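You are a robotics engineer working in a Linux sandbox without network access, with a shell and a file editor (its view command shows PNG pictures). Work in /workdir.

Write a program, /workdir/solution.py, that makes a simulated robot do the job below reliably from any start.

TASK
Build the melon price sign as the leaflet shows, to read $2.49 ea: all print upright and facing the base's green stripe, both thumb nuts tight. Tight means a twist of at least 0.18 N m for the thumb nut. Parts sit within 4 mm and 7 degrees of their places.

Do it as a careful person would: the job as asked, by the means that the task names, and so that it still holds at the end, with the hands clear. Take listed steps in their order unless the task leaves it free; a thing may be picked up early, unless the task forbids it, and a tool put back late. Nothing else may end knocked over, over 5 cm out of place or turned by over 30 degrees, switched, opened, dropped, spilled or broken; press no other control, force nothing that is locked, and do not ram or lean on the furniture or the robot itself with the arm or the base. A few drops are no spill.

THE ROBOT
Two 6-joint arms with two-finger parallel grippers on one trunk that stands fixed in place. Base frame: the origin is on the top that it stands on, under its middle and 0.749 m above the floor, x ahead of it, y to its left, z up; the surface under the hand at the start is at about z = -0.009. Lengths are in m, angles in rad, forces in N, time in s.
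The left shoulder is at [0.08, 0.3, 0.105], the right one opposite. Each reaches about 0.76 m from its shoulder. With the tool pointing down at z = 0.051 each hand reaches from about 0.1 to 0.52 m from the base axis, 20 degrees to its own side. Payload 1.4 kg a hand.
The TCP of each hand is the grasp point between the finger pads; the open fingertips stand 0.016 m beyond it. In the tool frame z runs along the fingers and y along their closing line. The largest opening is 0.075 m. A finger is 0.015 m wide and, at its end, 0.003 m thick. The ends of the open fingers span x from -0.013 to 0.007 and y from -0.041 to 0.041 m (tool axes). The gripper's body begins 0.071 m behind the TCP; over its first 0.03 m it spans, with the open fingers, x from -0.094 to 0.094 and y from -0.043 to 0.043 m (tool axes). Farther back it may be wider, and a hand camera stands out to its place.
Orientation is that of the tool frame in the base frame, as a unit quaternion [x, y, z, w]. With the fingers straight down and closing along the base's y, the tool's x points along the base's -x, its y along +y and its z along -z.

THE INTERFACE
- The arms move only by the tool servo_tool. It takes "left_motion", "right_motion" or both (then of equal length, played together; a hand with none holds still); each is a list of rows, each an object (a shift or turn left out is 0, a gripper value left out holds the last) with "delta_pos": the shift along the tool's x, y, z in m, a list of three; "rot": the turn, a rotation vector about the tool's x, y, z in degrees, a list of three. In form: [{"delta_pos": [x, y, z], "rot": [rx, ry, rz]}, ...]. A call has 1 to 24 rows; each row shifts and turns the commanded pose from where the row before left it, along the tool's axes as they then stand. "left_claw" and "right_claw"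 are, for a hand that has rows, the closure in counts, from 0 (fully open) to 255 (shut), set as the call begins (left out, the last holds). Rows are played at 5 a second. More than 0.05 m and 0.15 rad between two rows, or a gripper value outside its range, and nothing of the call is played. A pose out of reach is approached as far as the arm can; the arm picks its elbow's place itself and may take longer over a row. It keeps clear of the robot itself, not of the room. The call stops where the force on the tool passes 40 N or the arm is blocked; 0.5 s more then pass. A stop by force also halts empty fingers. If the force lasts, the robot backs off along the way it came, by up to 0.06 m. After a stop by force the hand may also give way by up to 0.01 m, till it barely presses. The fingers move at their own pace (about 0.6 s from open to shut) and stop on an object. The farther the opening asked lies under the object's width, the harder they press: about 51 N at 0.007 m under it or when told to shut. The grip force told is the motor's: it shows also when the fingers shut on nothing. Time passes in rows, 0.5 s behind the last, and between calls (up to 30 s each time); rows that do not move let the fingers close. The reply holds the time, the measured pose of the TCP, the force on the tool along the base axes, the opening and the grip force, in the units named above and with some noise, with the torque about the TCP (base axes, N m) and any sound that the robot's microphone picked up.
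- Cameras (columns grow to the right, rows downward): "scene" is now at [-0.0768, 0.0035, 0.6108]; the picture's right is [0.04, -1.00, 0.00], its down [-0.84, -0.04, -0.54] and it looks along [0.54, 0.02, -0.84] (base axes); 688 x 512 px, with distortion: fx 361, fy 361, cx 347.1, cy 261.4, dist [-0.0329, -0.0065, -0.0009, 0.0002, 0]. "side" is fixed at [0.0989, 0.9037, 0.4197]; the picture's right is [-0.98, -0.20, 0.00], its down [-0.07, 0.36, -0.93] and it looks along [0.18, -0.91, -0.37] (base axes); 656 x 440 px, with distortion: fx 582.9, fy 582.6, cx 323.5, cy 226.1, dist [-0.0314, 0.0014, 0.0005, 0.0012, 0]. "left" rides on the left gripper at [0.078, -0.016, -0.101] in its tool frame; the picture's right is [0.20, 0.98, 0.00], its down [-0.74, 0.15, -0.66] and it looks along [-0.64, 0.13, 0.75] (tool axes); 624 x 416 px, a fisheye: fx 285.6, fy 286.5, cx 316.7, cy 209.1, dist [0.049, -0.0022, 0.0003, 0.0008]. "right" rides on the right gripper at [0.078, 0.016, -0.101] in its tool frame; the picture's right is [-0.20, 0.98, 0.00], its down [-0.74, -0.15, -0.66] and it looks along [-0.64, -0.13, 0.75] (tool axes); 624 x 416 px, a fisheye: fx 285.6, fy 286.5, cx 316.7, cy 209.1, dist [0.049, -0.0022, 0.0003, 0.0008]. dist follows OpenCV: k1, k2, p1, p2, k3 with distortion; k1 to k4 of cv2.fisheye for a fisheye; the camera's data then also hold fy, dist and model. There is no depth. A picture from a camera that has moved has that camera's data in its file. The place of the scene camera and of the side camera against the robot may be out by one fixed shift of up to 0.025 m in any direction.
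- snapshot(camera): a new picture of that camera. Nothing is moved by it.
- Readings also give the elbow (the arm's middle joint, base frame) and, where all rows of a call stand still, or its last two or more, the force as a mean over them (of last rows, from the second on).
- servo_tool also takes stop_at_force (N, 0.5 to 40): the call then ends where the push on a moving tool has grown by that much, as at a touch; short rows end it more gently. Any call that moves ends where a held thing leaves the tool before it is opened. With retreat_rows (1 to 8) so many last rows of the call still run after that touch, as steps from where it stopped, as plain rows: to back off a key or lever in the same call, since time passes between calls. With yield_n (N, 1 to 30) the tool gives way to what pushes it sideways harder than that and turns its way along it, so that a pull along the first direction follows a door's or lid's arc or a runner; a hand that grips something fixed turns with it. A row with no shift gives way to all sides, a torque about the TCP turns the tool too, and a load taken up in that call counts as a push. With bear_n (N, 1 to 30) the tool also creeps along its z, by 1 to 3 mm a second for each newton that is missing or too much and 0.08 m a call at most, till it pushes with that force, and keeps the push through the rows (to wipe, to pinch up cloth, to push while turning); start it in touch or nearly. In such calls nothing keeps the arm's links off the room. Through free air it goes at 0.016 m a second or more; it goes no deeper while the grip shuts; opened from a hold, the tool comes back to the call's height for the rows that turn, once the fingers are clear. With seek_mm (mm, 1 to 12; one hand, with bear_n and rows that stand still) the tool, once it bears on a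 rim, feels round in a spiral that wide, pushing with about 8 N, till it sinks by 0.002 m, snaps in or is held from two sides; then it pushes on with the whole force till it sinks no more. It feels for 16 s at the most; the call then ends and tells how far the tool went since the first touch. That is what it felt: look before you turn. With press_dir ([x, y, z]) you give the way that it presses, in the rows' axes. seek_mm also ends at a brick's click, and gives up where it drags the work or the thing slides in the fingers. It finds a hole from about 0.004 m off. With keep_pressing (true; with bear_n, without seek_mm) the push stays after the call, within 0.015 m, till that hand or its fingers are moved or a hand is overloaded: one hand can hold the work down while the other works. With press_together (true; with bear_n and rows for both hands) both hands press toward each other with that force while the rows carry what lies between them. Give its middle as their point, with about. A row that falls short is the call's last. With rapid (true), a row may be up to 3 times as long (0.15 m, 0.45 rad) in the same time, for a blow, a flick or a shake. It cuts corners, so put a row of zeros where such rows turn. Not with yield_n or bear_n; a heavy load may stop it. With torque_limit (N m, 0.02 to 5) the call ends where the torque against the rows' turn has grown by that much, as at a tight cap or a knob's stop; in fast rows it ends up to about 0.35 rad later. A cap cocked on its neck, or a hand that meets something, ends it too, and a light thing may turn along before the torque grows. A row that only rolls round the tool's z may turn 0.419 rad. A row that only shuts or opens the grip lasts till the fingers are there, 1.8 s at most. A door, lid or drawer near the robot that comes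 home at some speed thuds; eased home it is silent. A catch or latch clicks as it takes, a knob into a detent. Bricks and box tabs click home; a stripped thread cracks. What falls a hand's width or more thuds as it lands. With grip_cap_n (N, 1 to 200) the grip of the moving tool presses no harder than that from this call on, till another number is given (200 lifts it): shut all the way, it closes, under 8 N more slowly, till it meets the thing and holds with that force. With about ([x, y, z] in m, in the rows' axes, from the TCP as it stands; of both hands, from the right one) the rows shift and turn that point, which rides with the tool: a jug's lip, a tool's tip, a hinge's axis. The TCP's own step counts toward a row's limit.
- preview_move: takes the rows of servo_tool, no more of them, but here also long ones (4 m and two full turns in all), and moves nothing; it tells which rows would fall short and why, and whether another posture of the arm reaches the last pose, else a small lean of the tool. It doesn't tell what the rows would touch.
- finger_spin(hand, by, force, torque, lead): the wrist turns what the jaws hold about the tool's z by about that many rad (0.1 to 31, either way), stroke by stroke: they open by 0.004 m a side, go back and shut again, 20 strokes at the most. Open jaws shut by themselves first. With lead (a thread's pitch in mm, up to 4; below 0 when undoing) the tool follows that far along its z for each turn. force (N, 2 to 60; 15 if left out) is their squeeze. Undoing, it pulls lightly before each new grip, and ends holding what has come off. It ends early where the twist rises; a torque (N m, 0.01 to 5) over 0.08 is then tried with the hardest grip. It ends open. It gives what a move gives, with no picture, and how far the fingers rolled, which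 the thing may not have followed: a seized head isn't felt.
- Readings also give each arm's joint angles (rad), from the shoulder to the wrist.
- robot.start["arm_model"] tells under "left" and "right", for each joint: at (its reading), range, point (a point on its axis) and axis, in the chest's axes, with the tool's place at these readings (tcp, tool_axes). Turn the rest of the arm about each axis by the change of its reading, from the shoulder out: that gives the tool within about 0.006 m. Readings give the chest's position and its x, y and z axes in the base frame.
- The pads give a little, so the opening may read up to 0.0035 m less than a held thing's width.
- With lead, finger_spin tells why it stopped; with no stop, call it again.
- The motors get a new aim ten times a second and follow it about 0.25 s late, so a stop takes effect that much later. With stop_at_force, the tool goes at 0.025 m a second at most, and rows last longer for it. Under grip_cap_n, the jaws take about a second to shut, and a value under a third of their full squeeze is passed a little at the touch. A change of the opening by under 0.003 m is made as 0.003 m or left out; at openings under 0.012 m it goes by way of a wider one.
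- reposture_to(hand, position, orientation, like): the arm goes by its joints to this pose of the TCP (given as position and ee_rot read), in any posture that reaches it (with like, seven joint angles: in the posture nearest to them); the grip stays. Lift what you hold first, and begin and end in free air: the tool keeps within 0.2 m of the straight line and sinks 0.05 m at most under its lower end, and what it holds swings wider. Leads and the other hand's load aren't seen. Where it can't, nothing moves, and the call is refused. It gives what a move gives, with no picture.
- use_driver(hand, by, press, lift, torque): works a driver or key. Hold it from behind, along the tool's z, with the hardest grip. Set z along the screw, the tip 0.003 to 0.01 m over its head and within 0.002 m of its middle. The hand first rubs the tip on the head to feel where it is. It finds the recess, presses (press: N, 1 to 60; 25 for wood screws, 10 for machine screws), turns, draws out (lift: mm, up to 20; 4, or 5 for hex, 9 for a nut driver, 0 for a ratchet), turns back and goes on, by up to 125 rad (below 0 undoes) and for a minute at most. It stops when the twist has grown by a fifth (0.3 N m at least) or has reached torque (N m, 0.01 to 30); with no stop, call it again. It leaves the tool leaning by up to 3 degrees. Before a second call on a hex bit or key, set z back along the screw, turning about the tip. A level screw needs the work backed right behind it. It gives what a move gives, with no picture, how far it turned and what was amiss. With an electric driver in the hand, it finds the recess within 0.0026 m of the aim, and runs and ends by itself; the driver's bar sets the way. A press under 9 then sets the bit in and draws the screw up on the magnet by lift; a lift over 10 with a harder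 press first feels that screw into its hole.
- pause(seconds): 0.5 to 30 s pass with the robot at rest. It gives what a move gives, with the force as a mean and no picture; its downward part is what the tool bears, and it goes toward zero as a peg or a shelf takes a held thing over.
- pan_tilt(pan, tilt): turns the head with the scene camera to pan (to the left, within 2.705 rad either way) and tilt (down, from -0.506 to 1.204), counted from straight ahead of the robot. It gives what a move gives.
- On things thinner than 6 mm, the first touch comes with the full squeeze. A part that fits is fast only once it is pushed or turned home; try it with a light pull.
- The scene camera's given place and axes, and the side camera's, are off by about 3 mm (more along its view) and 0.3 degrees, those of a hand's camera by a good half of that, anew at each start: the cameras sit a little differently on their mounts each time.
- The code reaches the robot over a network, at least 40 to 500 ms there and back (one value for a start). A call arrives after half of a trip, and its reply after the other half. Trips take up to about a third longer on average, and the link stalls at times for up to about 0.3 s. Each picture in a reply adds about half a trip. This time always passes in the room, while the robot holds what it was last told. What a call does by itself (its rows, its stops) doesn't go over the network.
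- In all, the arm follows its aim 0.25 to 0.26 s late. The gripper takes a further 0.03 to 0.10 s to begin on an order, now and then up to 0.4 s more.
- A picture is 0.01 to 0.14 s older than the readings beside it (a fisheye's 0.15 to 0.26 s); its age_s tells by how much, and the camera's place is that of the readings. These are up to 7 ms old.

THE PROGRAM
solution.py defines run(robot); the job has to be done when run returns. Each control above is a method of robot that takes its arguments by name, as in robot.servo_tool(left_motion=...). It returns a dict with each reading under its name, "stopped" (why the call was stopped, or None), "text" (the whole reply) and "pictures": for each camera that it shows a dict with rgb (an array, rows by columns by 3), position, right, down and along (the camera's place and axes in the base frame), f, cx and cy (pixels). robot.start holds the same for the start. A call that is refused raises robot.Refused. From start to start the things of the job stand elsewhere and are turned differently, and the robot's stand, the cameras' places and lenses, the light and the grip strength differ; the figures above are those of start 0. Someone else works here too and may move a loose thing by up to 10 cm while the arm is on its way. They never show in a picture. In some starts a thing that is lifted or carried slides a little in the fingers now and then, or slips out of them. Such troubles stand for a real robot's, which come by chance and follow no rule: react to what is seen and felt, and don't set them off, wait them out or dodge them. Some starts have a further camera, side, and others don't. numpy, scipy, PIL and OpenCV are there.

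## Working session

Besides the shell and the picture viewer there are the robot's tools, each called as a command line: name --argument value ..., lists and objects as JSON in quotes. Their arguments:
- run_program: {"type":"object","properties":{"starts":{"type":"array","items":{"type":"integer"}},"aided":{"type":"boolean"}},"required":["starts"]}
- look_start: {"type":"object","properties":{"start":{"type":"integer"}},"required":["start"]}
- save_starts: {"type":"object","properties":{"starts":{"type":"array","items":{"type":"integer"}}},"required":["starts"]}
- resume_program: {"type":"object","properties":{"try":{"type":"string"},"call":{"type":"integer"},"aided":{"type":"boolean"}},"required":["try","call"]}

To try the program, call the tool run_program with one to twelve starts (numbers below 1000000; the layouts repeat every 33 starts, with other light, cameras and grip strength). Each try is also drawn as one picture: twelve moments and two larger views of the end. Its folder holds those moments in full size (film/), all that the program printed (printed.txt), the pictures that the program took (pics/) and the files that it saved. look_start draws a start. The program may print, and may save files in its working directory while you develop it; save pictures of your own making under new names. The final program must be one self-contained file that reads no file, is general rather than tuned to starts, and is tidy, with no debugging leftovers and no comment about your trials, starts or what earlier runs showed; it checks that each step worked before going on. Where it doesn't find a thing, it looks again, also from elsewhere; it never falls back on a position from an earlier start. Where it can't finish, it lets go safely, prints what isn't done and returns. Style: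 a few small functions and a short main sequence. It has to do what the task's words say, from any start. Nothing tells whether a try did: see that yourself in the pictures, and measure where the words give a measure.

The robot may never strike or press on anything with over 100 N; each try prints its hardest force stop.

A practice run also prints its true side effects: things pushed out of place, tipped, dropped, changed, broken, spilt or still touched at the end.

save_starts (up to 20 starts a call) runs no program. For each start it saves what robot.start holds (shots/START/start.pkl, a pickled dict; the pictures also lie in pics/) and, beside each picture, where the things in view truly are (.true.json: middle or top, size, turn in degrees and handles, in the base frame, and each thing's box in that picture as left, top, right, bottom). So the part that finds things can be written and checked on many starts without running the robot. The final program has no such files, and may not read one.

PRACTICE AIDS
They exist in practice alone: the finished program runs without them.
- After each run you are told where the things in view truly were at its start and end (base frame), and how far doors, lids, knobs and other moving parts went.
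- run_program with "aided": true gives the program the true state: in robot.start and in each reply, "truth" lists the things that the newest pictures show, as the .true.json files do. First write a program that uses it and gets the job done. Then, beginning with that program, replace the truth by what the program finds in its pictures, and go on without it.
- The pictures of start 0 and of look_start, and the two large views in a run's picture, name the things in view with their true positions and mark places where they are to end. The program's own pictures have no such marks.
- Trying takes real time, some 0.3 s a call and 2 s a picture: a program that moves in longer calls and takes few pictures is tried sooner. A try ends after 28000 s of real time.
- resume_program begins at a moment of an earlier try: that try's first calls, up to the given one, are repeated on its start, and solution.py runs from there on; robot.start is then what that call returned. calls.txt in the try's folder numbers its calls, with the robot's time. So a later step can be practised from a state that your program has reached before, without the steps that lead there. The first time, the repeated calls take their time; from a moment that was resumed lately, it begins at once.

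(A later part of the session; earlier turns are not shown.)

```bash
cd /workdir; cat src/f_plan.py
```

```text
# ---------------------------------------------------------------- choosing grasps

RETREATS = np.array([[side, 0, -back, *lean, 0] for back in (.025, .045, .07, .1) for side in (0, -.035, .035)
                     for lean in ((0, 0), (0, .2), (0, -.2), (0, .4), (0, -.4), (.25, 0), (-.25, 0))])
WAYS_OUT = np.array([[PAD @ twist(share * retreat) @ inv(PAD) for share in (.2, .5, .75, 1)] for retreat in RETREATS])
STANDOFF = shift(z=-.04)
LIFT = .035
SPARE = .018
GRIP_SPOTS = {
    TILE: [(0, 54, 0), (-7, 55, .4), (7, 55, .4), (0, 34, 1), (0, 17, 1)],
    POST: [(0, 125, .2), (0, 95, 0), (0, 60, .2), (0, 25, 1)],
    STRIP: [(x, z, .5 * (x == 0) + (z - 8) / 4) for x in (-45, 0, 45) for z in (8, 11, 15)] + [(-85, 12, 2), (85, 12, 2)],
    PANEL: [(x, z, .5 * (x == 0) + (z > 26)) for x in (-45, 0, 45) for z in (26, 37)],
    BAR: [(0, 9, 0), (-50, 9, .8), (50, 9, .8), (-85, 9, 3), (85, 9, 3), (-50, 3, 2), (50, 3, 2)],
    NUT: [(0, 11, 0), (0, 13, .2)],
    MELON: [(0, 28, 0), (0, 35, .3), (0, 20, .3), (-20, 34, 1), (20, 34, 1), (0, 12, 1)],
    STAR: [(0, 40, 0), (-15, 40, .7), (15, 40, .7), (0, 52, .3), (0, 24, .3), (0, 13, 1)]}
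EDGE_SPOTS = {TILE: [(0, 20), (0, 48)], STRIP: [(-30, 9), (30, 9)], PANEL: [(-30, 23.5), (30, 23.5)], BAR: [(0, 6)],
              MELON: [(0, 42)], STAR: [(0, 39.5)], POST: [], NUT: []}
LEANS = PAD @ turn('x', np.array([0, .2, -.2, .4, -.4, .6, -.6])) @ inv(PAD)


def pinches_of(shape):
    """Where the pads may meet on the part, as (frame with y along the closing line, gripped width, cost)."""
    faces = [(np.eye(4), shape.size[1])]
    faces += [(turn('z', PI / 2), shape.size[0])] * (shape is POST)
    faces += [(turn('z', a), shape.size[0]) for a in np.radians(range(20, 180, 20))] * (shape is NUT)
    edges, span = (turn('x', PI / 2), shape.size[2]) if shape.size[0] > .1 else (turn('z', PI / 2), shape.size[0])
    by_faces = [(shift(x * MM, 0, z * MM) @ face, width, cost) for x, z, cost in GRIP_SPOTS[shape] for face, width in faces]
    return by_faces + [(shift(x * MM, y, z * MM) @ edges, span, 4 + 300 * abs(y))
                       for x, z in EDGE_SPOTS[shape] for y in (-.006, 0, .006)]


def grasps_of(shape):
    """Tool poses in the part's frame, with the gripped width and a cost for each."""
    found = [(pinch @ turn('z', flip) @ turn('y', tilt) @ DOWN @ inv(PAD), width, cost + 6 * (shape is NUT and tilt < -.7))
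             for pinch, width, cost in pinches_of(shape) for flip in (0, PI)
             for tilt in np.radians(np.r_[-45:46:5, 52.5:100:7.5, -52.5:-100:-7.5, 120:241:20])]
    poses, widths, costs = map(np.array, zip(*found))
    body = np.vstack([balls for link, balls in arm_balls('left', 0)[:-4] if link == 6])
    outside = np.abs(apply(poses, body[:, :3])[:, :, None] - shape.boxes[:, :3]) - shape.boxes[:, 3:]
    fits = (norm(np.maximum(outside, 0), axis=-1).min(-1) - body[:, 3]).min(-1) > .004
    return poses[fits], widths[fits], costs[fits]


def strain(room, stages):
    """Cost of each grasp from joint limits and clearance over stages (tool poses, openings); inf if it can't be."""
    joints = [room.arm.joints(tools) for tools, _ in stages]
    spare = np.min([room.arm.slack(q) for q in joints], 0)
    cost = np.where(spare > .025, (np.maximum(.2 - spare, 0) / .1) ** 2, np.inf)
    cost += (np.maximum(np.abs(joints[0][:, 4]) - .8, 0) / .4) ** 2 + (np.maximum(.8 - joints[0][:, 2], 0) / .3) ** 2
    gap = np.full(len(cost), .008)
    for q, (_, openings) in zip(joints, stages):
        for opening in np.unique(openings):
            some = np.isfinite(cost) & (openings == opening) & (gap > .001)
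            gap[some] = np.minimum(gap[some], room.clearance(q[some], opening))
    return np.where(gap > .001, cost + ((.008 - gap) / .004) ** 2, np.inf)


def handling_cost(arm, part, way, poses, widths):
    """Cost of each grasp for taking the part along a way of poses, the last of which is a wish only."""
    room, tools = Room(arm, [part], postures=[]), way[0] @ poses
    stages = [(T @ poses, widths) for T in way[:-1]] + [(tools @ T, widths + SPARE) for T in shift(z=[0, -.012])]
    wishes = [(way[-1] @ poses, widths), (tools @ STANDOFF, widths + SPARE)]
    return strain(room, stages) + np.minimum(strain(room, wishes), 6) / 2 + np.arccos(np.clip(-tools[:, 2, 2], -1, 1)) ** 2


def way_out(arm, tool):
    """Stops, in the frame of a tool pose, on a free straight line to where the hand is well clear of everything."""
    q = arm.joints(tool @ WAYS_OUT)
    gap = Room(arm).clearance(q.reshape(-1, 6), arm.opening).reshape(len(q), -1)
    worth = np.minimum(gap[:, -1], .025) + 4 * np.minimum(gap.min(1), .006) + np.minimum(arm.slack(q).min(1), .03)
    return WAYS_OUT[np.argmax(worth - np.abs(RETREATS) @ [.1, 0, .04, .02, .005, 0])]


def above(arm, T, low, high):
    """The tool pose T raised as far as the arm can within the limits."""
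    tools = shift(z=np.linspace(high, low, 8)) @ T
    q = arm.joints(tools[:-1])
    return tools[np.argmax(np.r_[(arm.slack(q) > .02) & (Room(arm).clearance(q, arm.opening) > .002), True])]


def meeting_places(cell):
    """Poses between the arms at which a part might change hands."""
    places = shift(*cell.random.uniform([.24, -.08, .2], [.4, .08, .38], (700, 3)).T)
    places[:, :3, :3] = Rotation.random(700, random_state=1).as_matrix()
    return places


def hand_over_costs(arms, poses, widths, places):
    """Cost of a hand-over between each left and each right grasp, and the joint slack of each at each place."""
    hands, spare = [], []
    for arm, tools, width in zip(arms, poses, widths):
        balls = np.array([np.vstack([b for link, b in arm_balls(arm.hand, w + .004) if link == 6]) for w in width])
        hands.append((apply(tools, balls[..., :3]), balls[0, :, 3] + .25 * np.maximum(-balls[0, :, 2], 0)))
        q = arm.joints(places @ tools[:, None])
        spare.append(np.minimum(arm.slack(q), np.minimum(1.4 - np.abs(q[..., 4]), q[..., 2] - .5)))
    gap = np.array([ball_gaps(*hands[1], centres, hands[0][1]).min(1) for centres in hands[0][0]])
    chances = (spare[0] > .2).astype(float) @ (spare[1] > .2).T
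    cost = 7 + (np.maximum(.02 - gap, 0) / .007) ** 2 + 10 / (chances + 1)
    return np.where((gap > .005) & (chances > 3), cost, np.inf), spare


def pick_costs(job, poses, widths):
    """Cost of each grasp for each arm to pick the part up; for a part far off it chooses a job.lean of the hand."""
    part = job.part
    way_up = shift(z=np.array([.003, .022 if part.shape is POST else .015, LIFT])) @ part.pose()
    options = []
    for lean in LEANS[:1 if isinstance(part.parent, Thing) else None]:
        costs = np.array([handling_cost(arm, part, way_up, poses @ lean, widths) for arm in part.cell.arms])
        options.append((np.sort(costs, None)[3] + 10 * abs(lean[1, 2]), lean, costs))
    _, job.lean, costs = min(options, key=first)
    for arm, failed in job.picks[1:]:
        costs[part.cell.arms.index(arm)] += 3 * (norm(poses - failed, axis=(1, 2)) < .4)
    return costs


def plan(cell, job):
    """The cheapest chain of (arm, grasp, width) from where the part is to its seat; it also chooses job.turn and job.tip."""
    part, (poses, widths, costs) = job.part, grasps_of(job.part.shape)
    if part.parent in cell.arms:
        poses, widths, costs = np.r_[poses, [inv(part.local())]], np.r_[widths, part.parent.opening], np.r_[costs, 0]
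        begin = np.full((2, len(poses)), np.inf)
        begin[cell.arms.index(part.parent), -1] = 0
    else:
        begin = pick_costs(job, poses, widths) + costs
    finish = [[handling_cost(arm, part, job.way(*manner), poses, widths) + job.reluctance(arm, poses, *manner)
               for manner in job.manners] for arm in cell.arms]
    manners, finish = np.argmin(finish, 1), np.min(finish, 1) + costs
    cost, chain = (begin + finish).min(), [np.unravel_index(np.argmin(begin + finish), begin.shape)]
    for allowance in (7, 18, 20, 24, 30) * (part.shape is not NUT):
        if cost > begin.min() + finish.min() + allowance:
            cost, chain = min((cost, chain), chain_of_hands(cell, (poses, widths, costs), begin, finish, job.chain))
    if part.shape in (NUT, BAR) and cost > begin.min() + finish.min() + 25 * (1 + job.relays):
        side, k = np.unravel_index(np.argmin(begin), begin.shape)
        return [(cell.arms[side], poses[k], widths[k]), cell.table]
    if not np.isfinite(cost):
        raise Setback(f'no grasp for the {part.name}')
    (job.turn, job.tip), job.chain, job.cost = job.manners[manners[chain[-1]]], [k for _, k in chain[1:]], cost
    return [(cell.arms[side], poses[k], widths[k]) for side, k in chain]


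def chain_of_hands(cell, grasps, begin, finish, favourites):
    """Shortest way over hand-overs among some of the grasps; returns its cost and a list of (side, grasp number)."""
    poses, widths, costs = grasps
    chosen = [np.unique([*np.argsort(begin[side])[:60], *np.argsort(finish[side])[:60], *favourites,
                         *np.argsort((1 + costs) * cell.random.random(len(poses)))[:90]]) for side in (0, 1)]
    across = hand_over_costs(cell.arms, [poses[k] for k in chosen], [widths[k] for k in chosen], meeting_places(cell))[0]
    nodes = [(side, k) for side in (0, 1) for k in chosen[side]]
    steps, n = np.full((len(nodes),) * 2, np.inf), len(across)
    steps[:n, n:], steps[n:, :n] = across + costs[chosen[1]] / 2, across.T + costs[chosen[0]] / 2
    last = to_go = np.array([finish[node] for node in nodes])
    for _ in range(3):
        to_go = np.minimum(to_go, (steps + to_go).min(1))
    chain = [np.argmin([begin[node] for node in nodes] + to_go)]
    while to_go[chain[-1]] < last[chain[-1]]:
        chain.append(np.argmin(steps[chain[-1]] + to_go))
    return begin[nodes[chain[0]]] + to_go[chain[0]], [nodes[i] for i in chain]


def viewpoints(arm, focus, postures=None, distances=(.14, .4)):
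    """Readings at which the arm is well clear and its camera has the point in view."""
    random, count = arm.cell.random, 9000
    cameras = np.tile(np.eye(4), (count, 1, 1))
    cameras[:, :3, :3] = Rotation.from_quat(random.normal(size=(count, 4))).as_matrix()
    aside = turn('y', random.uniform(-.6, .6, count)) @ turn('x', random.uniform(-.5, -.1, count))
    q = arm.joints(shift(*focus) @ cameras @ shift(z=-random.uniform(*distances, count)) @ aside @ inv(arm.camera.local()))
    q = q[(arm.slack(q) > .08) & (np.abs(q[:, 4]) < 1.2) & (q[:, 2] > .5) & (links(arm.hand, q)[-1][:, 2, 3] > .06)]
    return q[Room(arm, postures=postures).clearance(q, .075) > .025]


def doubt_after(arm, q, other_q, things, wanted):
    """Variance left in the wanted combinations of numbers after a picture of things, with the arms at these readings."""
    here, arm.q, arm.other().q = (arm.q, arm.other().q), q, other_q
    *_, numbers, _, H = View(arm).edges(things)
    arm.q, arm.other().q = here
    cov = 9 * arm.cell.belief.cov + 1e-7 * np.eye(H.shape[1])
    information = inv(cov) + H.T / (.2 + .06 * np.bincount(numbers)[numbers]) @ H
    return np.trace(wanted @ np.linalg.solve(information, wanted.T))


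def take_view(arm, things, focus, wanted, postures):
    """Moves the empty hand to where its camera tells most about the wanted numbers, clear of the other arm's postures."""
    choices = viewpoints(arm, focus, postures)
    eyes = (arm.frames(choices)[-1] @ arm.camera.local())[:, :3, 3] - focus
    eyes /= norm(eyes, axis=1)[:, None]
    edge_on = (np.abs(eyes @ things[0].pose()[:3, 1]) < .35) & (things[0].shape not in (POST, NUT))
    choices = choices[(eyes[:, 2] > .3) & (~edge_on | (np.sum(~edge_on & (eyes[:, 2] > .3)) < 3))][:60]
    open_to(arm, .075)
    return any(reach(arm, q) for q in sorted(choices, key=lambda q: doubt_after(arm, q, postures[0], things, wanted))[:4])


def point_sway(frame, point):
    """How a point of the room that rides on the frame shifts with the uncertain numbers."""
    return (adjoint(shift(*-point)) @ frame.sway())[:3]
```

```bash
cd /workdir; sed -n 1,330p src/h_task.py
```

```text
# ---------------------------------------------------------------- taking and handing over

def approach(arm, part, grasp, opening):
    """Goes to the part and closes in on it by sight, until it is between the open fingers."""
    open_to(arm, opening)
    near, halfway, _, far = way_out(arm, part.pose() @ grasp)
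    travel(arm, arm.joints(part.pose() @ grasp @ far))
    for stop, tolerance in ((far, .002), (halfway, .002), (near, .002), (np.eye(4), .001)):
        if look(arm, part).lacks(part, .2 if arm.other().held() else .4):
            raise Astray(f'the {part.name} is not where it was')
        settle(arm, lambda: part.pose() @ grasp @ stop, tolerance)


def close_on(arm, part, width):
    arm.grip(0, wait=4)
    note('GRIP', arm.opening * 1000)
    if not max(.001, width - .006) < arm.opening < width + .002:
        let_go(arm, width)
        raise Astray(f'the {part.name} is not between the fingers')


def take_hold(arm, part, grasp, width, lean=np.eye(4)):
    approach(arm, part, grasp @ lean, min(width + SPARE, .075))
    close_on(arm, part, width)
    slip = untwist(inv(arm.pose()) @ part.pose() @ grasp) * [1, 0, 1, 0, 1, 0]
    part.attach(arm, twist(slip) @ inv(grasp), doubt(.5, .7, grasp))
    part.loosen(part.slide(1, 1.5))


def deepened(arm, job, grasp, width):
    """A grasp close to the ground, lowered until the fingertips touch down or would be in the way at the seat."""
    pose = job.part.pose()
    grasps = inv(pose) @ shift(z=-np.arange(0, .006, .0005)) @ pose @ grasp
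    touching = Room(arm, [job.part]).clearance(arm.joints(pose @ grasps @ job.lean), width) < -.0003
    cost = handling_cost(arm, job.part, job.way(job.turn, job.tip), grasps, np.full(len(grasps), width))
    return grasps[np.argmax(touching | (cost > cost[0] + 5)) * touching.any()]


def pick(arm, job, grasp, width):
    part = job.part
    job.picks.append((arm, grasp))
    make_way(arm.other(), [arm.joints(part.pose() @ grasp @ job.lean @ STANDOFF)])
    part.homes = [(part.parent, part.local(), 2 * part.play())]
    part.loosen(part.play())
    take_hold(arm, part, deepened(arm, job, grasp, width), width, job.lean)
    for T in (shift(z=.008) @ arm.pose(), above(arm, arm.pose(), .03, .06)):
        steer(arm, T, pace=.15)
    job.picks.clear()
    look(arm, part)


def hold_out(arm, part):
    """Holds the part between the arms with its front toward the other hand's side."""
    places = np.vstack([meeting_places(arm.cell) for _ in range(3)])
    tools, room = places @ inv(part.local()), Room(arm, postures=[])
    cost = strain(room, [(tools, np.full(len(tools), arm.opening))]) + places[:, :3, 1] @ [-1, -2 * SIDE[arm.hand], 2]
    q = arm.joints(tools[np.argsort(cost)[:40]])
    q = q[np.argmax(np.minimum(room.clearance(q, arm.opening, True), .04))]
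    make_way(arm.other(), [q])
    travel(arm, q)


def find_in_hand(part):
    """Finds anew, with both cameras, how a held part sits between the fingers."""
    arm = part.parent
    hold_out(arm, part)
    photos = close_ups(arm.cell, (arm.pose() @ PAD)[:3, 3]) + [Photo(arm)]
    pivots = PAD @ turn('y', np.linspace(-.9, .9, 13)) @ inv(PAD)
    slips = [pivot @ part.rest @ shift(z=z) for z in (0, -.008, .008, -.016) for pivot in pivots]
    choose(photos, part, [(arm, T, part.slide(5, 4)) for T in [part.local(), *slips]], detail=.25, least=.4)


def hand_over(arm, part, grasp, width):
    """The arm takes the part out of the other hand."""
    giver, places = arm.other(), np.vstack([meeting_places(arm.cell) for _ in range(3)])
    hold, openings = places @ inv(part.local()), np.full(len(places), width + SPARE)
    cost = strain(Room(arm, [part], []), [(places @ grasp, openings), (places @ grasp @ STANDOFF, openings)])
    cost += strain(Room(giver, postures=[]), [(hold, openings), (hold @ STANDOFF, openings)])
    places, hold, cost = (a[np.isfinite(cost)] for a in (places, hold, cost))
    if not len(places):
        raise Setback(f'no place to hand over the {part.name}')
    gap = np.minimum(Room(giver, postures=[]).clearance(giver.joints(hold), giver.opening, True),
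                     Room(arm, [part], []).clearance(arm.joints(places @ grasp @ STANDOFF), width + SPARE))
    cost += (np.maximum(.05 - gap, 0) / .015) ** 2 + .3 * norm(giver.joints(hold) - giver.q, axis=1)
    meeting = giver.joints(hold[np.argmin(cost)])
    make_way(arm, [meeting])
    travel(giver, meeting)
    look(giver, part)
    take_hold(arm, part, grasp, width)
    let_go(giver, giver.opening)
    look(arm, part)


def let_go(arm, width):
    arm.grip(width + SPARE, wait=3)
    steer(arm, arm.pose() @ way_out(arm, arm.pose())[-1])


def put_down(arm):
    """Sets the held part on a free patch of the table, if possible where both arms reach it; upright if it stands well."""
    cell, part, room = arm.cell, arm.held(), Room(arm, postures=[])
    x, y, yaw = cell.random.uniform([.14, -.5, -PI], [.5, .5, PI], (3000, 3)).T
    spots = cell.table.pose() @ shift(x, y) @ turn('z', yaw)
    if part.shape not in (NUT, BAR):
        spots = spots @ shift(z=max(apply(part.local(), part.shape.points)[:, 2].max(), .016)) @ DOWN @ part.local()
    tools, openings = spots @ inv(part.local()), np.full(len(spots), arm.opening + SPARE)
    cost = strain(room, [(shift(z=z) @ tools, openings) for z in (.004, LIFT)])
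    room.poses, room.halves = room.poses[1:], room.halves[1:]
    space = room.gaps(apply(spots, part.shape.points), 0).min(1)
    cost += np.where(space > .015, .3 / np.clip(space, .015, .1), np.inf)
    cost += sum(40 * np.maximum(np.hypot(x - .06, y - .3 * s) - .42, 0) for s in SIDE.values())
    if not np.isfinite(cost.min()):
        raise Setback(f'no room to put down the {part.name}')
    spot, tool = spots[np.argmin(cost)], tools[np.argmin(cost)]
    make_way(arm.other(), [arm.joints(tool)])
    travel(arm, arm.joints(shift(z=LIFT) @ tool))
    settle(arm, lambda: shift(z=.006) @ tool, .002)
    steer(arm, shift(z=-.003) @ tool, pace=.1)
    part.attach(cell.table, inv(cell.table.pose()) @ spot, doubt([3, 3, 0], [0, 0, 2]))
    let_go(arm, arm.opening)
    look(arm)


def choose_twin(cell, job):
    """Of two like parts that are still to be had, lets the job take the handier one."""
    def cost():
        try:
            return job.cost if plan(cell, job)[-1] is not cell.table else 100
        except Setback:
            return np.inf

    def swap():
        a.__dict__, b.__dict__ = b.__dict__, a.__dict__
        a.name, b.name = b.name, a.name

    a, b = job.part, cell.things[job.part.name.replace(' 1', ' 2')]
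    if a is not b and a.parent not in cell.arms:
        before = cost()
        swap()
        if cost() > before:
            swap()


def fetch(cell, job):
    """Gets the part into the hand that can seat it."""
    for _ in range(8):
        if job.part.unread and job.part.parent in cell.arms:
            hold_out(job.part.parent, job.part)
            find_front(cell, job.part)
            continue
        (arm, *grip), *rest = plan(cell, job)
        if job.part.parent is not arm:
            pick(arm, job, *grip)
        elif not rest:
            return arm
        elif rest[0] is cell.table:
            job.relays += 1
            put_down(arm)
        else:
            hand_over(arm.other(), job.part, *rest[0][1:])
    raise Setback(f'no hand can seat the {job.part.name}')


# ---------------------------------------------------------------- seating

THREAD = .005
TIPS = (.22, -.22, .12, -.12, 0)
SLANTS = (.052, -.052)


class Job:
    """A part and its way in: marks are where its two ends enter, as (thing, x, z); depth is how far it then sinks.

    It comes down from the height rise, keeping aside along x from the part next to it, at one of the turns
    about its upright axis, and leaning sideways by one of the tips."""

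    def __init__(self, part, marks, half, depth, rise=.02, aside=0., turns=(0,), tips=(0,)):
        self.part, self.marks, self.half, self.depth = part, marks, half, depth
        self.rise, self.aside, self.manners = rise, aside, list(itertools.product(turns, tips))
        self.turn, self.tip, self.lean, self.anchor, self.long = 0, 0, LEANS[0], None, half > .1
        self.cameras, self.chain, self.picks, self.tried, self.relays, self.unseen = [], [], [], [], 0, 0

    def mouth(self, end=0):
        """The frame where the end -1 or 1 of the part, or its middle, enters."""
        frames = [host.pose() @ shift(x, 0, z) for host, x, z in self.marks]
        a, b = (T[:3, 3] for T in frames)
        y = np.cross(frames[0][:3, 2] + frames[1][:3, 2], b - a)
        axes = np.transpose([b - a, y, np.cross(b - a, y)])
        T = shift(*(a + b + end * (b - a)) / 2)
        T[:3, :3] = axes / norm(axes, axis=0)
        return T

    def seat(self):
        return self.mouth() @ shift(z=-self.depth)

    def place(self):
        """The part's seat as (host, pose on it, doubt)."""
        host = self.marks[0][0].root() if self.long else self.marks[0][0]
        local = inv(host.pose()) @ self.seat()
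        return host, shift(z=local[2, 3]) if self.long else local, self.part.play()

    def seated(self):
        return self.part.parent is self.place()[0] and all(norm(self.miss(end) + self.depth * UP) < .0045 for end in (-1, 1))

    def way(self, angle, tip):
        """Poses that the hand has to take the part through; less is asked of a grasp that is already made."""
        held, corner = self.part.parent in self.part.cell.arms, np.sign(tip) * self.half
        swings = [turn('z', a) @ shift(z=z) for a in (-.6, .6) for z in (-THREAD, 0)] * (self.part.shape is NUT and not held)
        tipped = [shift(corner, 0, self.depth + z) @ turn('y', tip) @ shift(-corner)
                  for z in (.002 * held - .006, .009) if tip]
        lifted = shift(self.aside, 0, self.depth + np.array([.009, self.rise]))
        return self.seat() @ np.array([shift(z=.002 * held), *swings, *tipped, *lifted]) @ turn('z', angle)

    def reluctance(self, arm, grasps, angle, tip):
        """Cost of tipping the part less than is best or away from the camera, and of doing again what has not worked."""
        blind = tip * self.long * (turn('z', angle) @ grasps @ arm.camera.local())[:, 0, 3] < 0
        return 40 * (self.manners[0][1] - abs(tip)) + 2 * blind + 5 * self.tried.count((arm, tip))

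    def foot(self, end=0):
        return turn('z', -self.turn) @ shift(end * self.half)

    def miss(self, end=0):
        """Where that end of the part is against its mouth."""
        return (inv(self.mouth(end)) @ self.part.pose() @ self.foot(end))[:3, 3]

    def tool(self, offset, end=0):
        """The tool pose that holds that end at an offset from its mouth."""
        return self.mouth(end) @ offset @ inv(self.part.local() @ self.foot(end))


def watch(job, sought=None):
    """Looks at the part and its seat, both of which may have given a little."""
    arm = job.cameras[0]
    if arm.held():
        job.part.loosen(job.part.slide(.2, .3))
    shake(arm.cell)
    guide(job)
    photos = [look(camera, sought) for camera in job.cameras]
    guide(job)
    note('   ..', job.miss(-1) * 1000, job.miss(1) * 1000, arm.cell.last[arm.hand + '_contact_force'])
    job.unseen = max(0, job.unseen + (1 if seen_share(photos, job.part) < .55 else -1))
    return photos


def guide(job):
    """Takes in that an end which has entered is held in line by its slot."""
    for end, (host, _, _) in zip((-1, 1), job.marks):
        point, (_, normal, _, origin) = (job.part.pose() @ job.foot(end))[:3, 3], host.pose()[:3].T
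        offset = normal @ (point - origin)
        if job.miss(end)[2] < -.004 and abs(offset) < .004:
            host.belief.impose(normal @ (point_sway(job.part, point) - point_sway(host, point)), offset, .0007)


def shake(cell):
    """The parts of the sign may have rocked in their seats, or come back to rest."""
    for part in cell.load_of(cell.things['base'])[1:]:
        cell.belief.blur(part.at, .8 * part.play(), keep=.6)


def miss_sway(job):
    """How the part's two ends shift against their mouths with the uncertain numbers, weighted by what matters most."""
    rows = []
    for end, (host, _, _) in zip((-1, 1), job.marks):
        point = job.mouth(end)[:3, 3]
        rows.append((job.mouth()[:3, :3] * [.7, 1, .5]).T @ (point_sway(job.part, point) - point_sway(host, point)))
    return np.vstack(rows)


def call_watcher(arm, job):
    """Brings the other camera to watch the part go in."""
    postures = [arm.joints(job.tool(shift(z=z)) @ back) for z in (.006, -job.depth) for back in (np.eye(4), STANDOFF)]
    things = [job.part] + arm.cell.load_of(arm.cell.things['base'])
    if take_view(arm.other(), things, job.mouth()[:3, 3], miss_sway(job), postures + [arm.q]):
        job.cameras.append(arm.other())


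def held_up(arm, job, offset, end=0):
    """How far an end of the part stays over the offset, apart from what the arm trails by while it feels no push."""
    trail = np.clip(arm.pose()[2, 3] - job.tool(offset, end)[2, 3], 0, .006) * (arm.push < 3.5)
    return job.miss(end)[2] - offset[2, 3] - trail


def enter(arm, job, end, slant):
    """Lines an end of the part up over its mouth and lowers it; tells whether it went in."""
    def hover(height):
        steer(arm, job.tool(shift(z=height) @ slant, end))
        learn(arm, job.tool(shift(z=height if height > .002 else job.miss(end)[2]) @ slant, end))

    def astray():
        misses = np.array([job.miss(e) - slant[:3, 3] for e in ([end] if end else [-1, 1])])
        return np.abs(misses * [.4 if end else 1, 1, 0]).max()

    def check():
        watch(job)
        if astray() > .0045 or norm((job.mouth() - job.anchor)[:2, 3]) > .007:
            raise Astray(f'the {job.part.name} drags on its seat')

    for _ in range(4):
        for _ in range(3):
            hover(.003)
            if astray() < .0006:
                break
        check()
        if job.unseen > 5:
            raise Astray(f'the {job.part.name} has shifted in the hand')
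        if job.miss(end)[2] > .01:
            raise Setback(f'the {job.part.name} is caught on the way to its seat')
        if astray() < .0008:
            break
    height = min(job.miss(end)[2], .003)
    while job.miss(end)[2] > -min(.003, 1.2 * job.half * abs(job.tip) or 1):
        if held_up(arm, job, shift(z=height) @ slant, end) > (.004 if end else .007):
            return False
        height -= .002
        note('down', height * 1000)
        hover(height)
        check()
    return True


def push_home(arm, job):
    """Pushes the part down to its seat, rocking it where it sticks."""
    angle = min(.04, .0015 / job.half)
    for rock in [np.eye(4)] + [turn(axis, s * a) for axis, a in zip('zyx', (angle, angle, .04)) for s in (1, -1)]:
        height = job.miss()[2]
        while held_up(arm, job, shift(z=height) @ rock) < .007 and job.miss()[2] > -job.depth - .002:
            height = min(height, job.miss()[2]) - (.012 if height > .02 - job.depth else .004)
            steer(arm, job.tool(shift(z=height) @ rock), pace=.15)
```

```bash
cd /workdir; sed -n 331,640p src/h_task.py
```

```text
            note('push', height * 1000, job.miss() * 1000)
            if job.long:
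                watch(job)
        steer(arm, shift(z=-.001) @ arm.pose())
        watch(job)
        if job.miss()[2] < .003 - job.depth:
            break
    if not all(-.008 - job.depth < job.miss(end)[2] < -.55 * job.depth for end in (-1, 1)):
        raise Setback(f'the {job.part.name} sticks')


def release(arm, job):
    """Lets go of the part in its seat and checks by its edges and its colour that it stays there."""
    part, short = job.part, job.miss()[2] > .003 - job.depth
    part.attach(*job.place())
    part.loosen(doubt([0, 0, 5 * short], 0))
    job.turn = 0
    let_go(arm, arm.opening)
    found, expected = np.sum([tally(photo, part) for photo in watch(job)], 0)
    if (found + 1 < expected * [.45, .3 * (part.shape is not POST)]).any():
        lose(arm.cell, job)
        raise Astray(f'the {part.name} did not stay in its place')
    if not job.seated():
        raise Setback(f'the {part.name} is not fully down')
    note('SITS', job.miss(-1) * 1000, job.miss(1) * 1000)


def bring(arm, job):
    """Carries the part over its seat, where both cameras see it."""
    def overhead():
        return above(arm, job.tool(shift(job.aside)), .01, job.rise)

    make_way(arm.other(), [arm.joints(job.tool(shift(z=z))) for z in (0, job.rise)])
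    travel(arm, arm.joints(overhead()))
    job.cameras, job.unseen = [arm], 0
    if watch(job, job.part)[0].lacks(arm.cell.things['base']):
        raise Astray('the base is not where it was')
    call_watcher(arm, job)
    watch(job, job.part)
    job.anchor = job.mouth()
    settle(arm, overhead, .002)


def put_in(arm, job, ends, slants):
    """Lowers the part and lets these ends enter one after the other, each at its slant."""
    steer(arm, job.tool(shift(job.aside, 0, .009) @ slants[0], ends[0]), pace=.2)
    watch(job)
    for end, slant in zip(ends, slants):
        note('STEP', end)
        if not any(enter(arm, job, end, slant) for _ in range(4)):
            raise Setback(f'the {job.part.name} does not go in')


def press_corner(arm, job, end, angle):
    """Keeps the corner that is in against the end of its slot while the part takes this slant."""
    tool = job.tool(shift(.0015 * end, 0, -.007) @ turn('y', angle), end)
    arm.bias = arm.bias * ((arm.joints(tool) - arm.q) * np.sign(arm.bias) > -.004)
    steer(arm, tool, pace=.15)
    watch(job)


def tip_in(arm, job):
    """Puts a topper's tab in corner first, slides it to the end of the slot and rights it."""
    end, angles = np.sign(job.tip), np.linspace(job.tip, 0, 4)
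    for angle, next_angle in zip(angles, angles[1:]):
        if job.miss(end)[2] > -.001:
            job.tip = angle
            put_in(arm, job, [end], [shift(-.003 * end) @ turn('y', angle)])
            press_corner(arm, job, end, angle)
        press_corner(arm, job, end, next_angle)


def straighten(arm, job):
    """Draws the frame upright by the held topper; within its play it stays as it was pushed."""
    for drawn in range(5):
        base = arm.cell.things['base'].pose()
        lean = (inv(base) @ job.mouth())[1, 3]
        note('LEAN', lean * 1000)
        if abs(lean) < (.0014 if drawn else .002):
            break
        tool = shift(*-lean * base[:3, 1]) @ arm.pose()
        steer(arm, shift(z=-.003) @ tool, pace=.15)
        learn(arm, tool)
        watch(job)
    if drawn:
        settle(arm, lambda: job.tool(shift(z=-job.depth)), .0013)


def seat(arm, job):
    bring(arm, job)
    job.tried.append((arm, job.tip))
    if job.long:
        ends = np.sign(job.tip) * np.array([1, -1])
        put_in(arm, job, ends, shift(-.002 * ends * (job.part.shape is not BAR)) @ turn('y', job.tip))
    elif job.tip:
        tip_in(arm, job)
    else:
        put_in(arm, job, [0], [np.eye(4)])
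    push_home(arm, job)
    if job.part.shape in (MELON, STAR):
        straighten(arm, job)
    release(arm, job)


# ---------------------------------------------------------------- tightening

NUT_RANGE = (.154, .161)
STROKE_STEP = .12
TIGHT = .36


def longest_stroke(cell, nut):
    """The arm, the grasp and the angles about the stud for the longest clockwise stroke."""
    angles, strokes = np.arange(PI, -2 * PI, -STROKE_STEP), []
    for arm, tilt in itertools.product(cell.arms, np.radians(range(15, 41, 5))):
        grasp, room = shift(z=.013 + .0025 * tilt) @ turn('y', -tilt) @ DOWN @ inv(PAD), Room(arm, [nut], [])
        tools = [nut.pose() @ shift(z=z - nut.local()[2, 3]) @ turn('z', angles) @ grasp for z in NUT_RANGE]
        cost = strain(room, [(T, np.full(len(T), .04)) for T in tools])
        for good, stretch in itertools.groupby(range(len(angles)), lambda k: cost[k] < 5):
            stretch = list(stretch)
            if good and len(stretch) > 4:
                strokes.append((min(len(stretch), 20) - 12 * tilt, arm, grasp, angles[stretch][:22]))
    if not strokes:
        raise Setback(f'no hand can turn the {nut.name}')
    return max(strokes, key=first)[1:]


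def swing(arm, nut, grasp, angles, **options):
    q = arm.joints(nut.pose() @ turn('z', angles) @ grasp)
    return arm.drive(q[1:] + lead(arm, q[:-1], q[1:]), **options)


def swung(arm, nut, grasp, angles):
    """How many of the angles of a stroke the hand has passed."""
    return np.argmin(norm(arm.joints(nut.pose() @ turn('z', angles) @ grasp) - arm.q, axis=1))


def pull_tight(arm, nut, grasp, angles):
    """Turns on in small steps until the twist has been high enough twice running; tells whether it was."""
    twists = [0]
    for angle in np.arange(angles[swung(arm, nut, grasp, angles)], angles[-1], -.03):
        swing(arm, nut, shift(z=-.002) @ grasp, np.array([angle + .03, angle]))
        twists.append(arm.torque)
        if min(twists[-2:]) > TIGHT:
            break
    note('twists', 100 * np.array(twists))
    return min(twists[-2:]) > TIGHT


def tighten(cell, job):
    """Runs the nut down its stud stroke by stroke, until it holds the full twist right from a fresh grip."""
    nut, snug = job.part, False
    arm, grasp, angles = longest_stroke(cell, nut)
    note('STROKES', arm.hand, np.degrees(np.ptp(angles)), np.degrees(np.arccos(-grasp[2, 2])))
    make_way(arm.other(), arm.joints(nut.pose() @ turn('z', angles[::3]) @ grasp))
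    job.cameras, start = [arm], turn('z', angles[0]) @ grasp
    approach(arm, nut, turn('z', angles[len(angles) // 2]) @ grasp, .04)
    for _ in range(80):
        swing(arm, nut, grasp, angles[max(swung(arm, nut, grasp, angles), 1)::-1])
        watch(job)
        settle(arm, lambda: nut.pose() @ start, .0015, 2)
        close_on(arm, nut, NUT.size[0])
        resists = snug or not swing(arm, nut, shift(z=-.001) @ grasp, angles, torque_limit=.2)
        pulled = resists and pull_tight(arm, nut, grasp, angles)
        turned = swung(arm, nut, grasp, angles) * STROKE_STEP
        tight, snug, sunk = snug and pulled and turned < .4, arm.torque > .2, turned / (2 * PI) * MM
        note('STROKE', turned, nut.local()[2, 3] * 1000, arm.torque, cell.last[arm.hand + '_contact_force'])
        nut.attach(nut.parent, shift(STUD * MM, 0, np.clip(nut.local()[2, 3] - sunk, *NUT_RANGE)), doubt(.3, [.3, .3, 0]))
        arm.grip(.04)
        if tight:
            let_go(arm, NUT.size[0])
            if job.miss()[2] > -job.depth - THREAD / 2:
                raise Setback(f'the {nut.name} binds before it is down')
            return
    raise Setback(f'the {nut.name} does not get tight')


# ---------------------------------------------------------------- the job

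def jobs_of(things):
    base, bar, posts = things['base'], things['cross bar'], [things['post 1'], things['post 2']]

    def into(name, host, x, half, depth, **options):
        marks = [(host, x + end * half, host.shape.size[2]) for end in (-1, 1)]
        return Job(things[name], marks, abs(half), depth, **options)

    jobs = [into(f'tile {sign}', base, .041 * (i - 2), .018, .012, rise=.07, aside=.007)
            for i, sign in enumerate(['$', '2.', '4', '9', 'ea'])]
    jobs += [into(f'post {i}', base, -.116 * s, .012 * s, .019, rise=.07, aside=-.009) for i, s in ((1, 1), (2, -1))]
    jobs += [Job(things[name], [(post, .0057, .143) for post in posts], .1103, depth, rise=.03, tips=SLANTS)
             for name, depth in (('origin strip', .0665), ('name panel', .049))]
    jobs += [Job(bar, [(post, STUD * MM, .167) for post in posts], .119, .024, turns=(0, PI), tips=SLANTS)]
    jobs += [Job(things[f'nut {i + 1}'], [(post, STUD * MM + x, .167) for x in (-MM, MM)], MM, .0075,
                 turns=np.radians(range(0, 360, 30))) for i, post in enumerate(posts)]
    toppers = [into(name, bar, x, .012, .009, tips=TIPS) for name, x in (('melon topper', -.045), ('star topper', .045))]
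    foot = min((arm.foot for arm in base.cell.arms), key=lambda T: norm(T[:3, 3] - things['star topper'].middle()))
    return jobs + sorted(toppers, key=lambda job: job.marks[0][1] * (inv(base.pose()) @ foot)[0, 3])


def lose(cell, job):
    """Gives up the part's place; it may be back where it came from, in its seat or anywhere on the table."""
    job.part.homes, job.part.fallen, job.turn = job.part.homes[:1] + [job.place()], True, 0
    job.part.attach(cell.table, AWAY, doubt(0, 0))


def regroup(cell, job):
    """After a setback: feels whether the part is still held, and if so draws it out of its seat."""
    arm = job.part.parent
    if arm in cell.arms:
        arm.grip(0, wait=4)
        if arm.opening < .001:
            return lose(cell, job)
        job.part.loosen(job.part.slide(3, 3))
        look(arm, job.part)
        if norm(job.miss()[:2]) < .025 and job.miss()[2] < .012:
            steer(arm, above(arm, shift(z=-job.miss()[2]) @ arm.pose(), .012, .03), pace=.15)


def fit(cell, job):
    for thing in (cell.things['base'], job.part):
        if len(thing.unread) > 1:
            find_front(cell, thing)
    if not job.seated():
        choose_twin(cell, job)
        seat(fetch(cell, job), job)
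    if job.part.shape is NUT:
        tighten(cell, job)


def persist(cell, job):
    """Fits one part, trying again after setbacks; tells whether it went without any."""
    trouble = None
    for attempt in range(10):
        try:
            if trouble:
                regroup(cell, job)
                park_both(cell)
                job.part.fallen |= isinstance(trouble, Astray) and attempt > 1
                if isinstance(trouble, Astray) or attempt % 3 == 0 or job.part.lost():
                    take_stock(cell, [cell.things['base'], job.part])
                    if job.part.parent in cell.arms:
                        find_in_hand(job.part)
                    elif job.part.fallen and job.part.parent is not cell.table:
                        inspect(cell, [job])
            fit(cell, job)
            return not trouble
        except Setback as setback:
            print(f'{job.part.name}: {setback}')
            note('SETBACK', setback)
            trouble = setback
    raise trouble


def inspect(cell, jobs):
    """Returns the jobs whose parts aren't seen where they were left, and looks for these elsewhere."""
    photos = survey(cell, NARROW_VIEWS + WIDE_VIEWS)
    take_stock(cell, [cell.things['base']], photos)
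    for photo in photos:
        with photo:
            photo.match_all()
    note('INSPECT', np.array([100 * seen_share(photos, job.part) for job in jobs]))
    missing = [job for job in jobs if seen_share(photos, job.part) < .45]
    for job in missing:
        home = job.part.parent, job.part.rest, 2 * job.part.play()
        lose(cell, job)
        job.part.homes.append(home)
        if not search(photos, job.part):
            job.part.attach(*home)
    return missing


def build(cell, jobs):
    """Works the list off. After setbacks and at the end it looks the sign over and fits again what has come out."""
    done = []
    while jobs:
        smooth = persist(cell, jobs[0])
        done.append(jobs.pop(0))
        missing = [] if smooth and jobs else inspect(cell, done)
        for job in missing:
            persist(cell, job)
    if missing:
        jobs += inspect(cell, missing)
    if jobs:
        raise Setback('not seen in place at the end')


def withdraw(arm):
    """Leaves the hand empty and clear of everything."""
    try:
        if arm.held():
            put_down(arm)
        make_way(arm, [arm.other().q])
    except Setback as setback:
        print(f'The {arm.hand} hand stays where it is: {setback}')


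def run(robot):
    cell, jobs = Cell(robot), []
    try:
        explore(cell)
        jobs = jobs_of(cell.things)
        build(cell, jobs)
        print('The sign is built.')
    except (Setback, robot.Refused) as reason:
        print(f'Not done ({reason}):', ', '.join(job.part.name for job in jobs) or 'the whole sign')
    for arm in sorted(cell.arms, key=lambda arm: not arm.held()):
        withdraw(arm)
```

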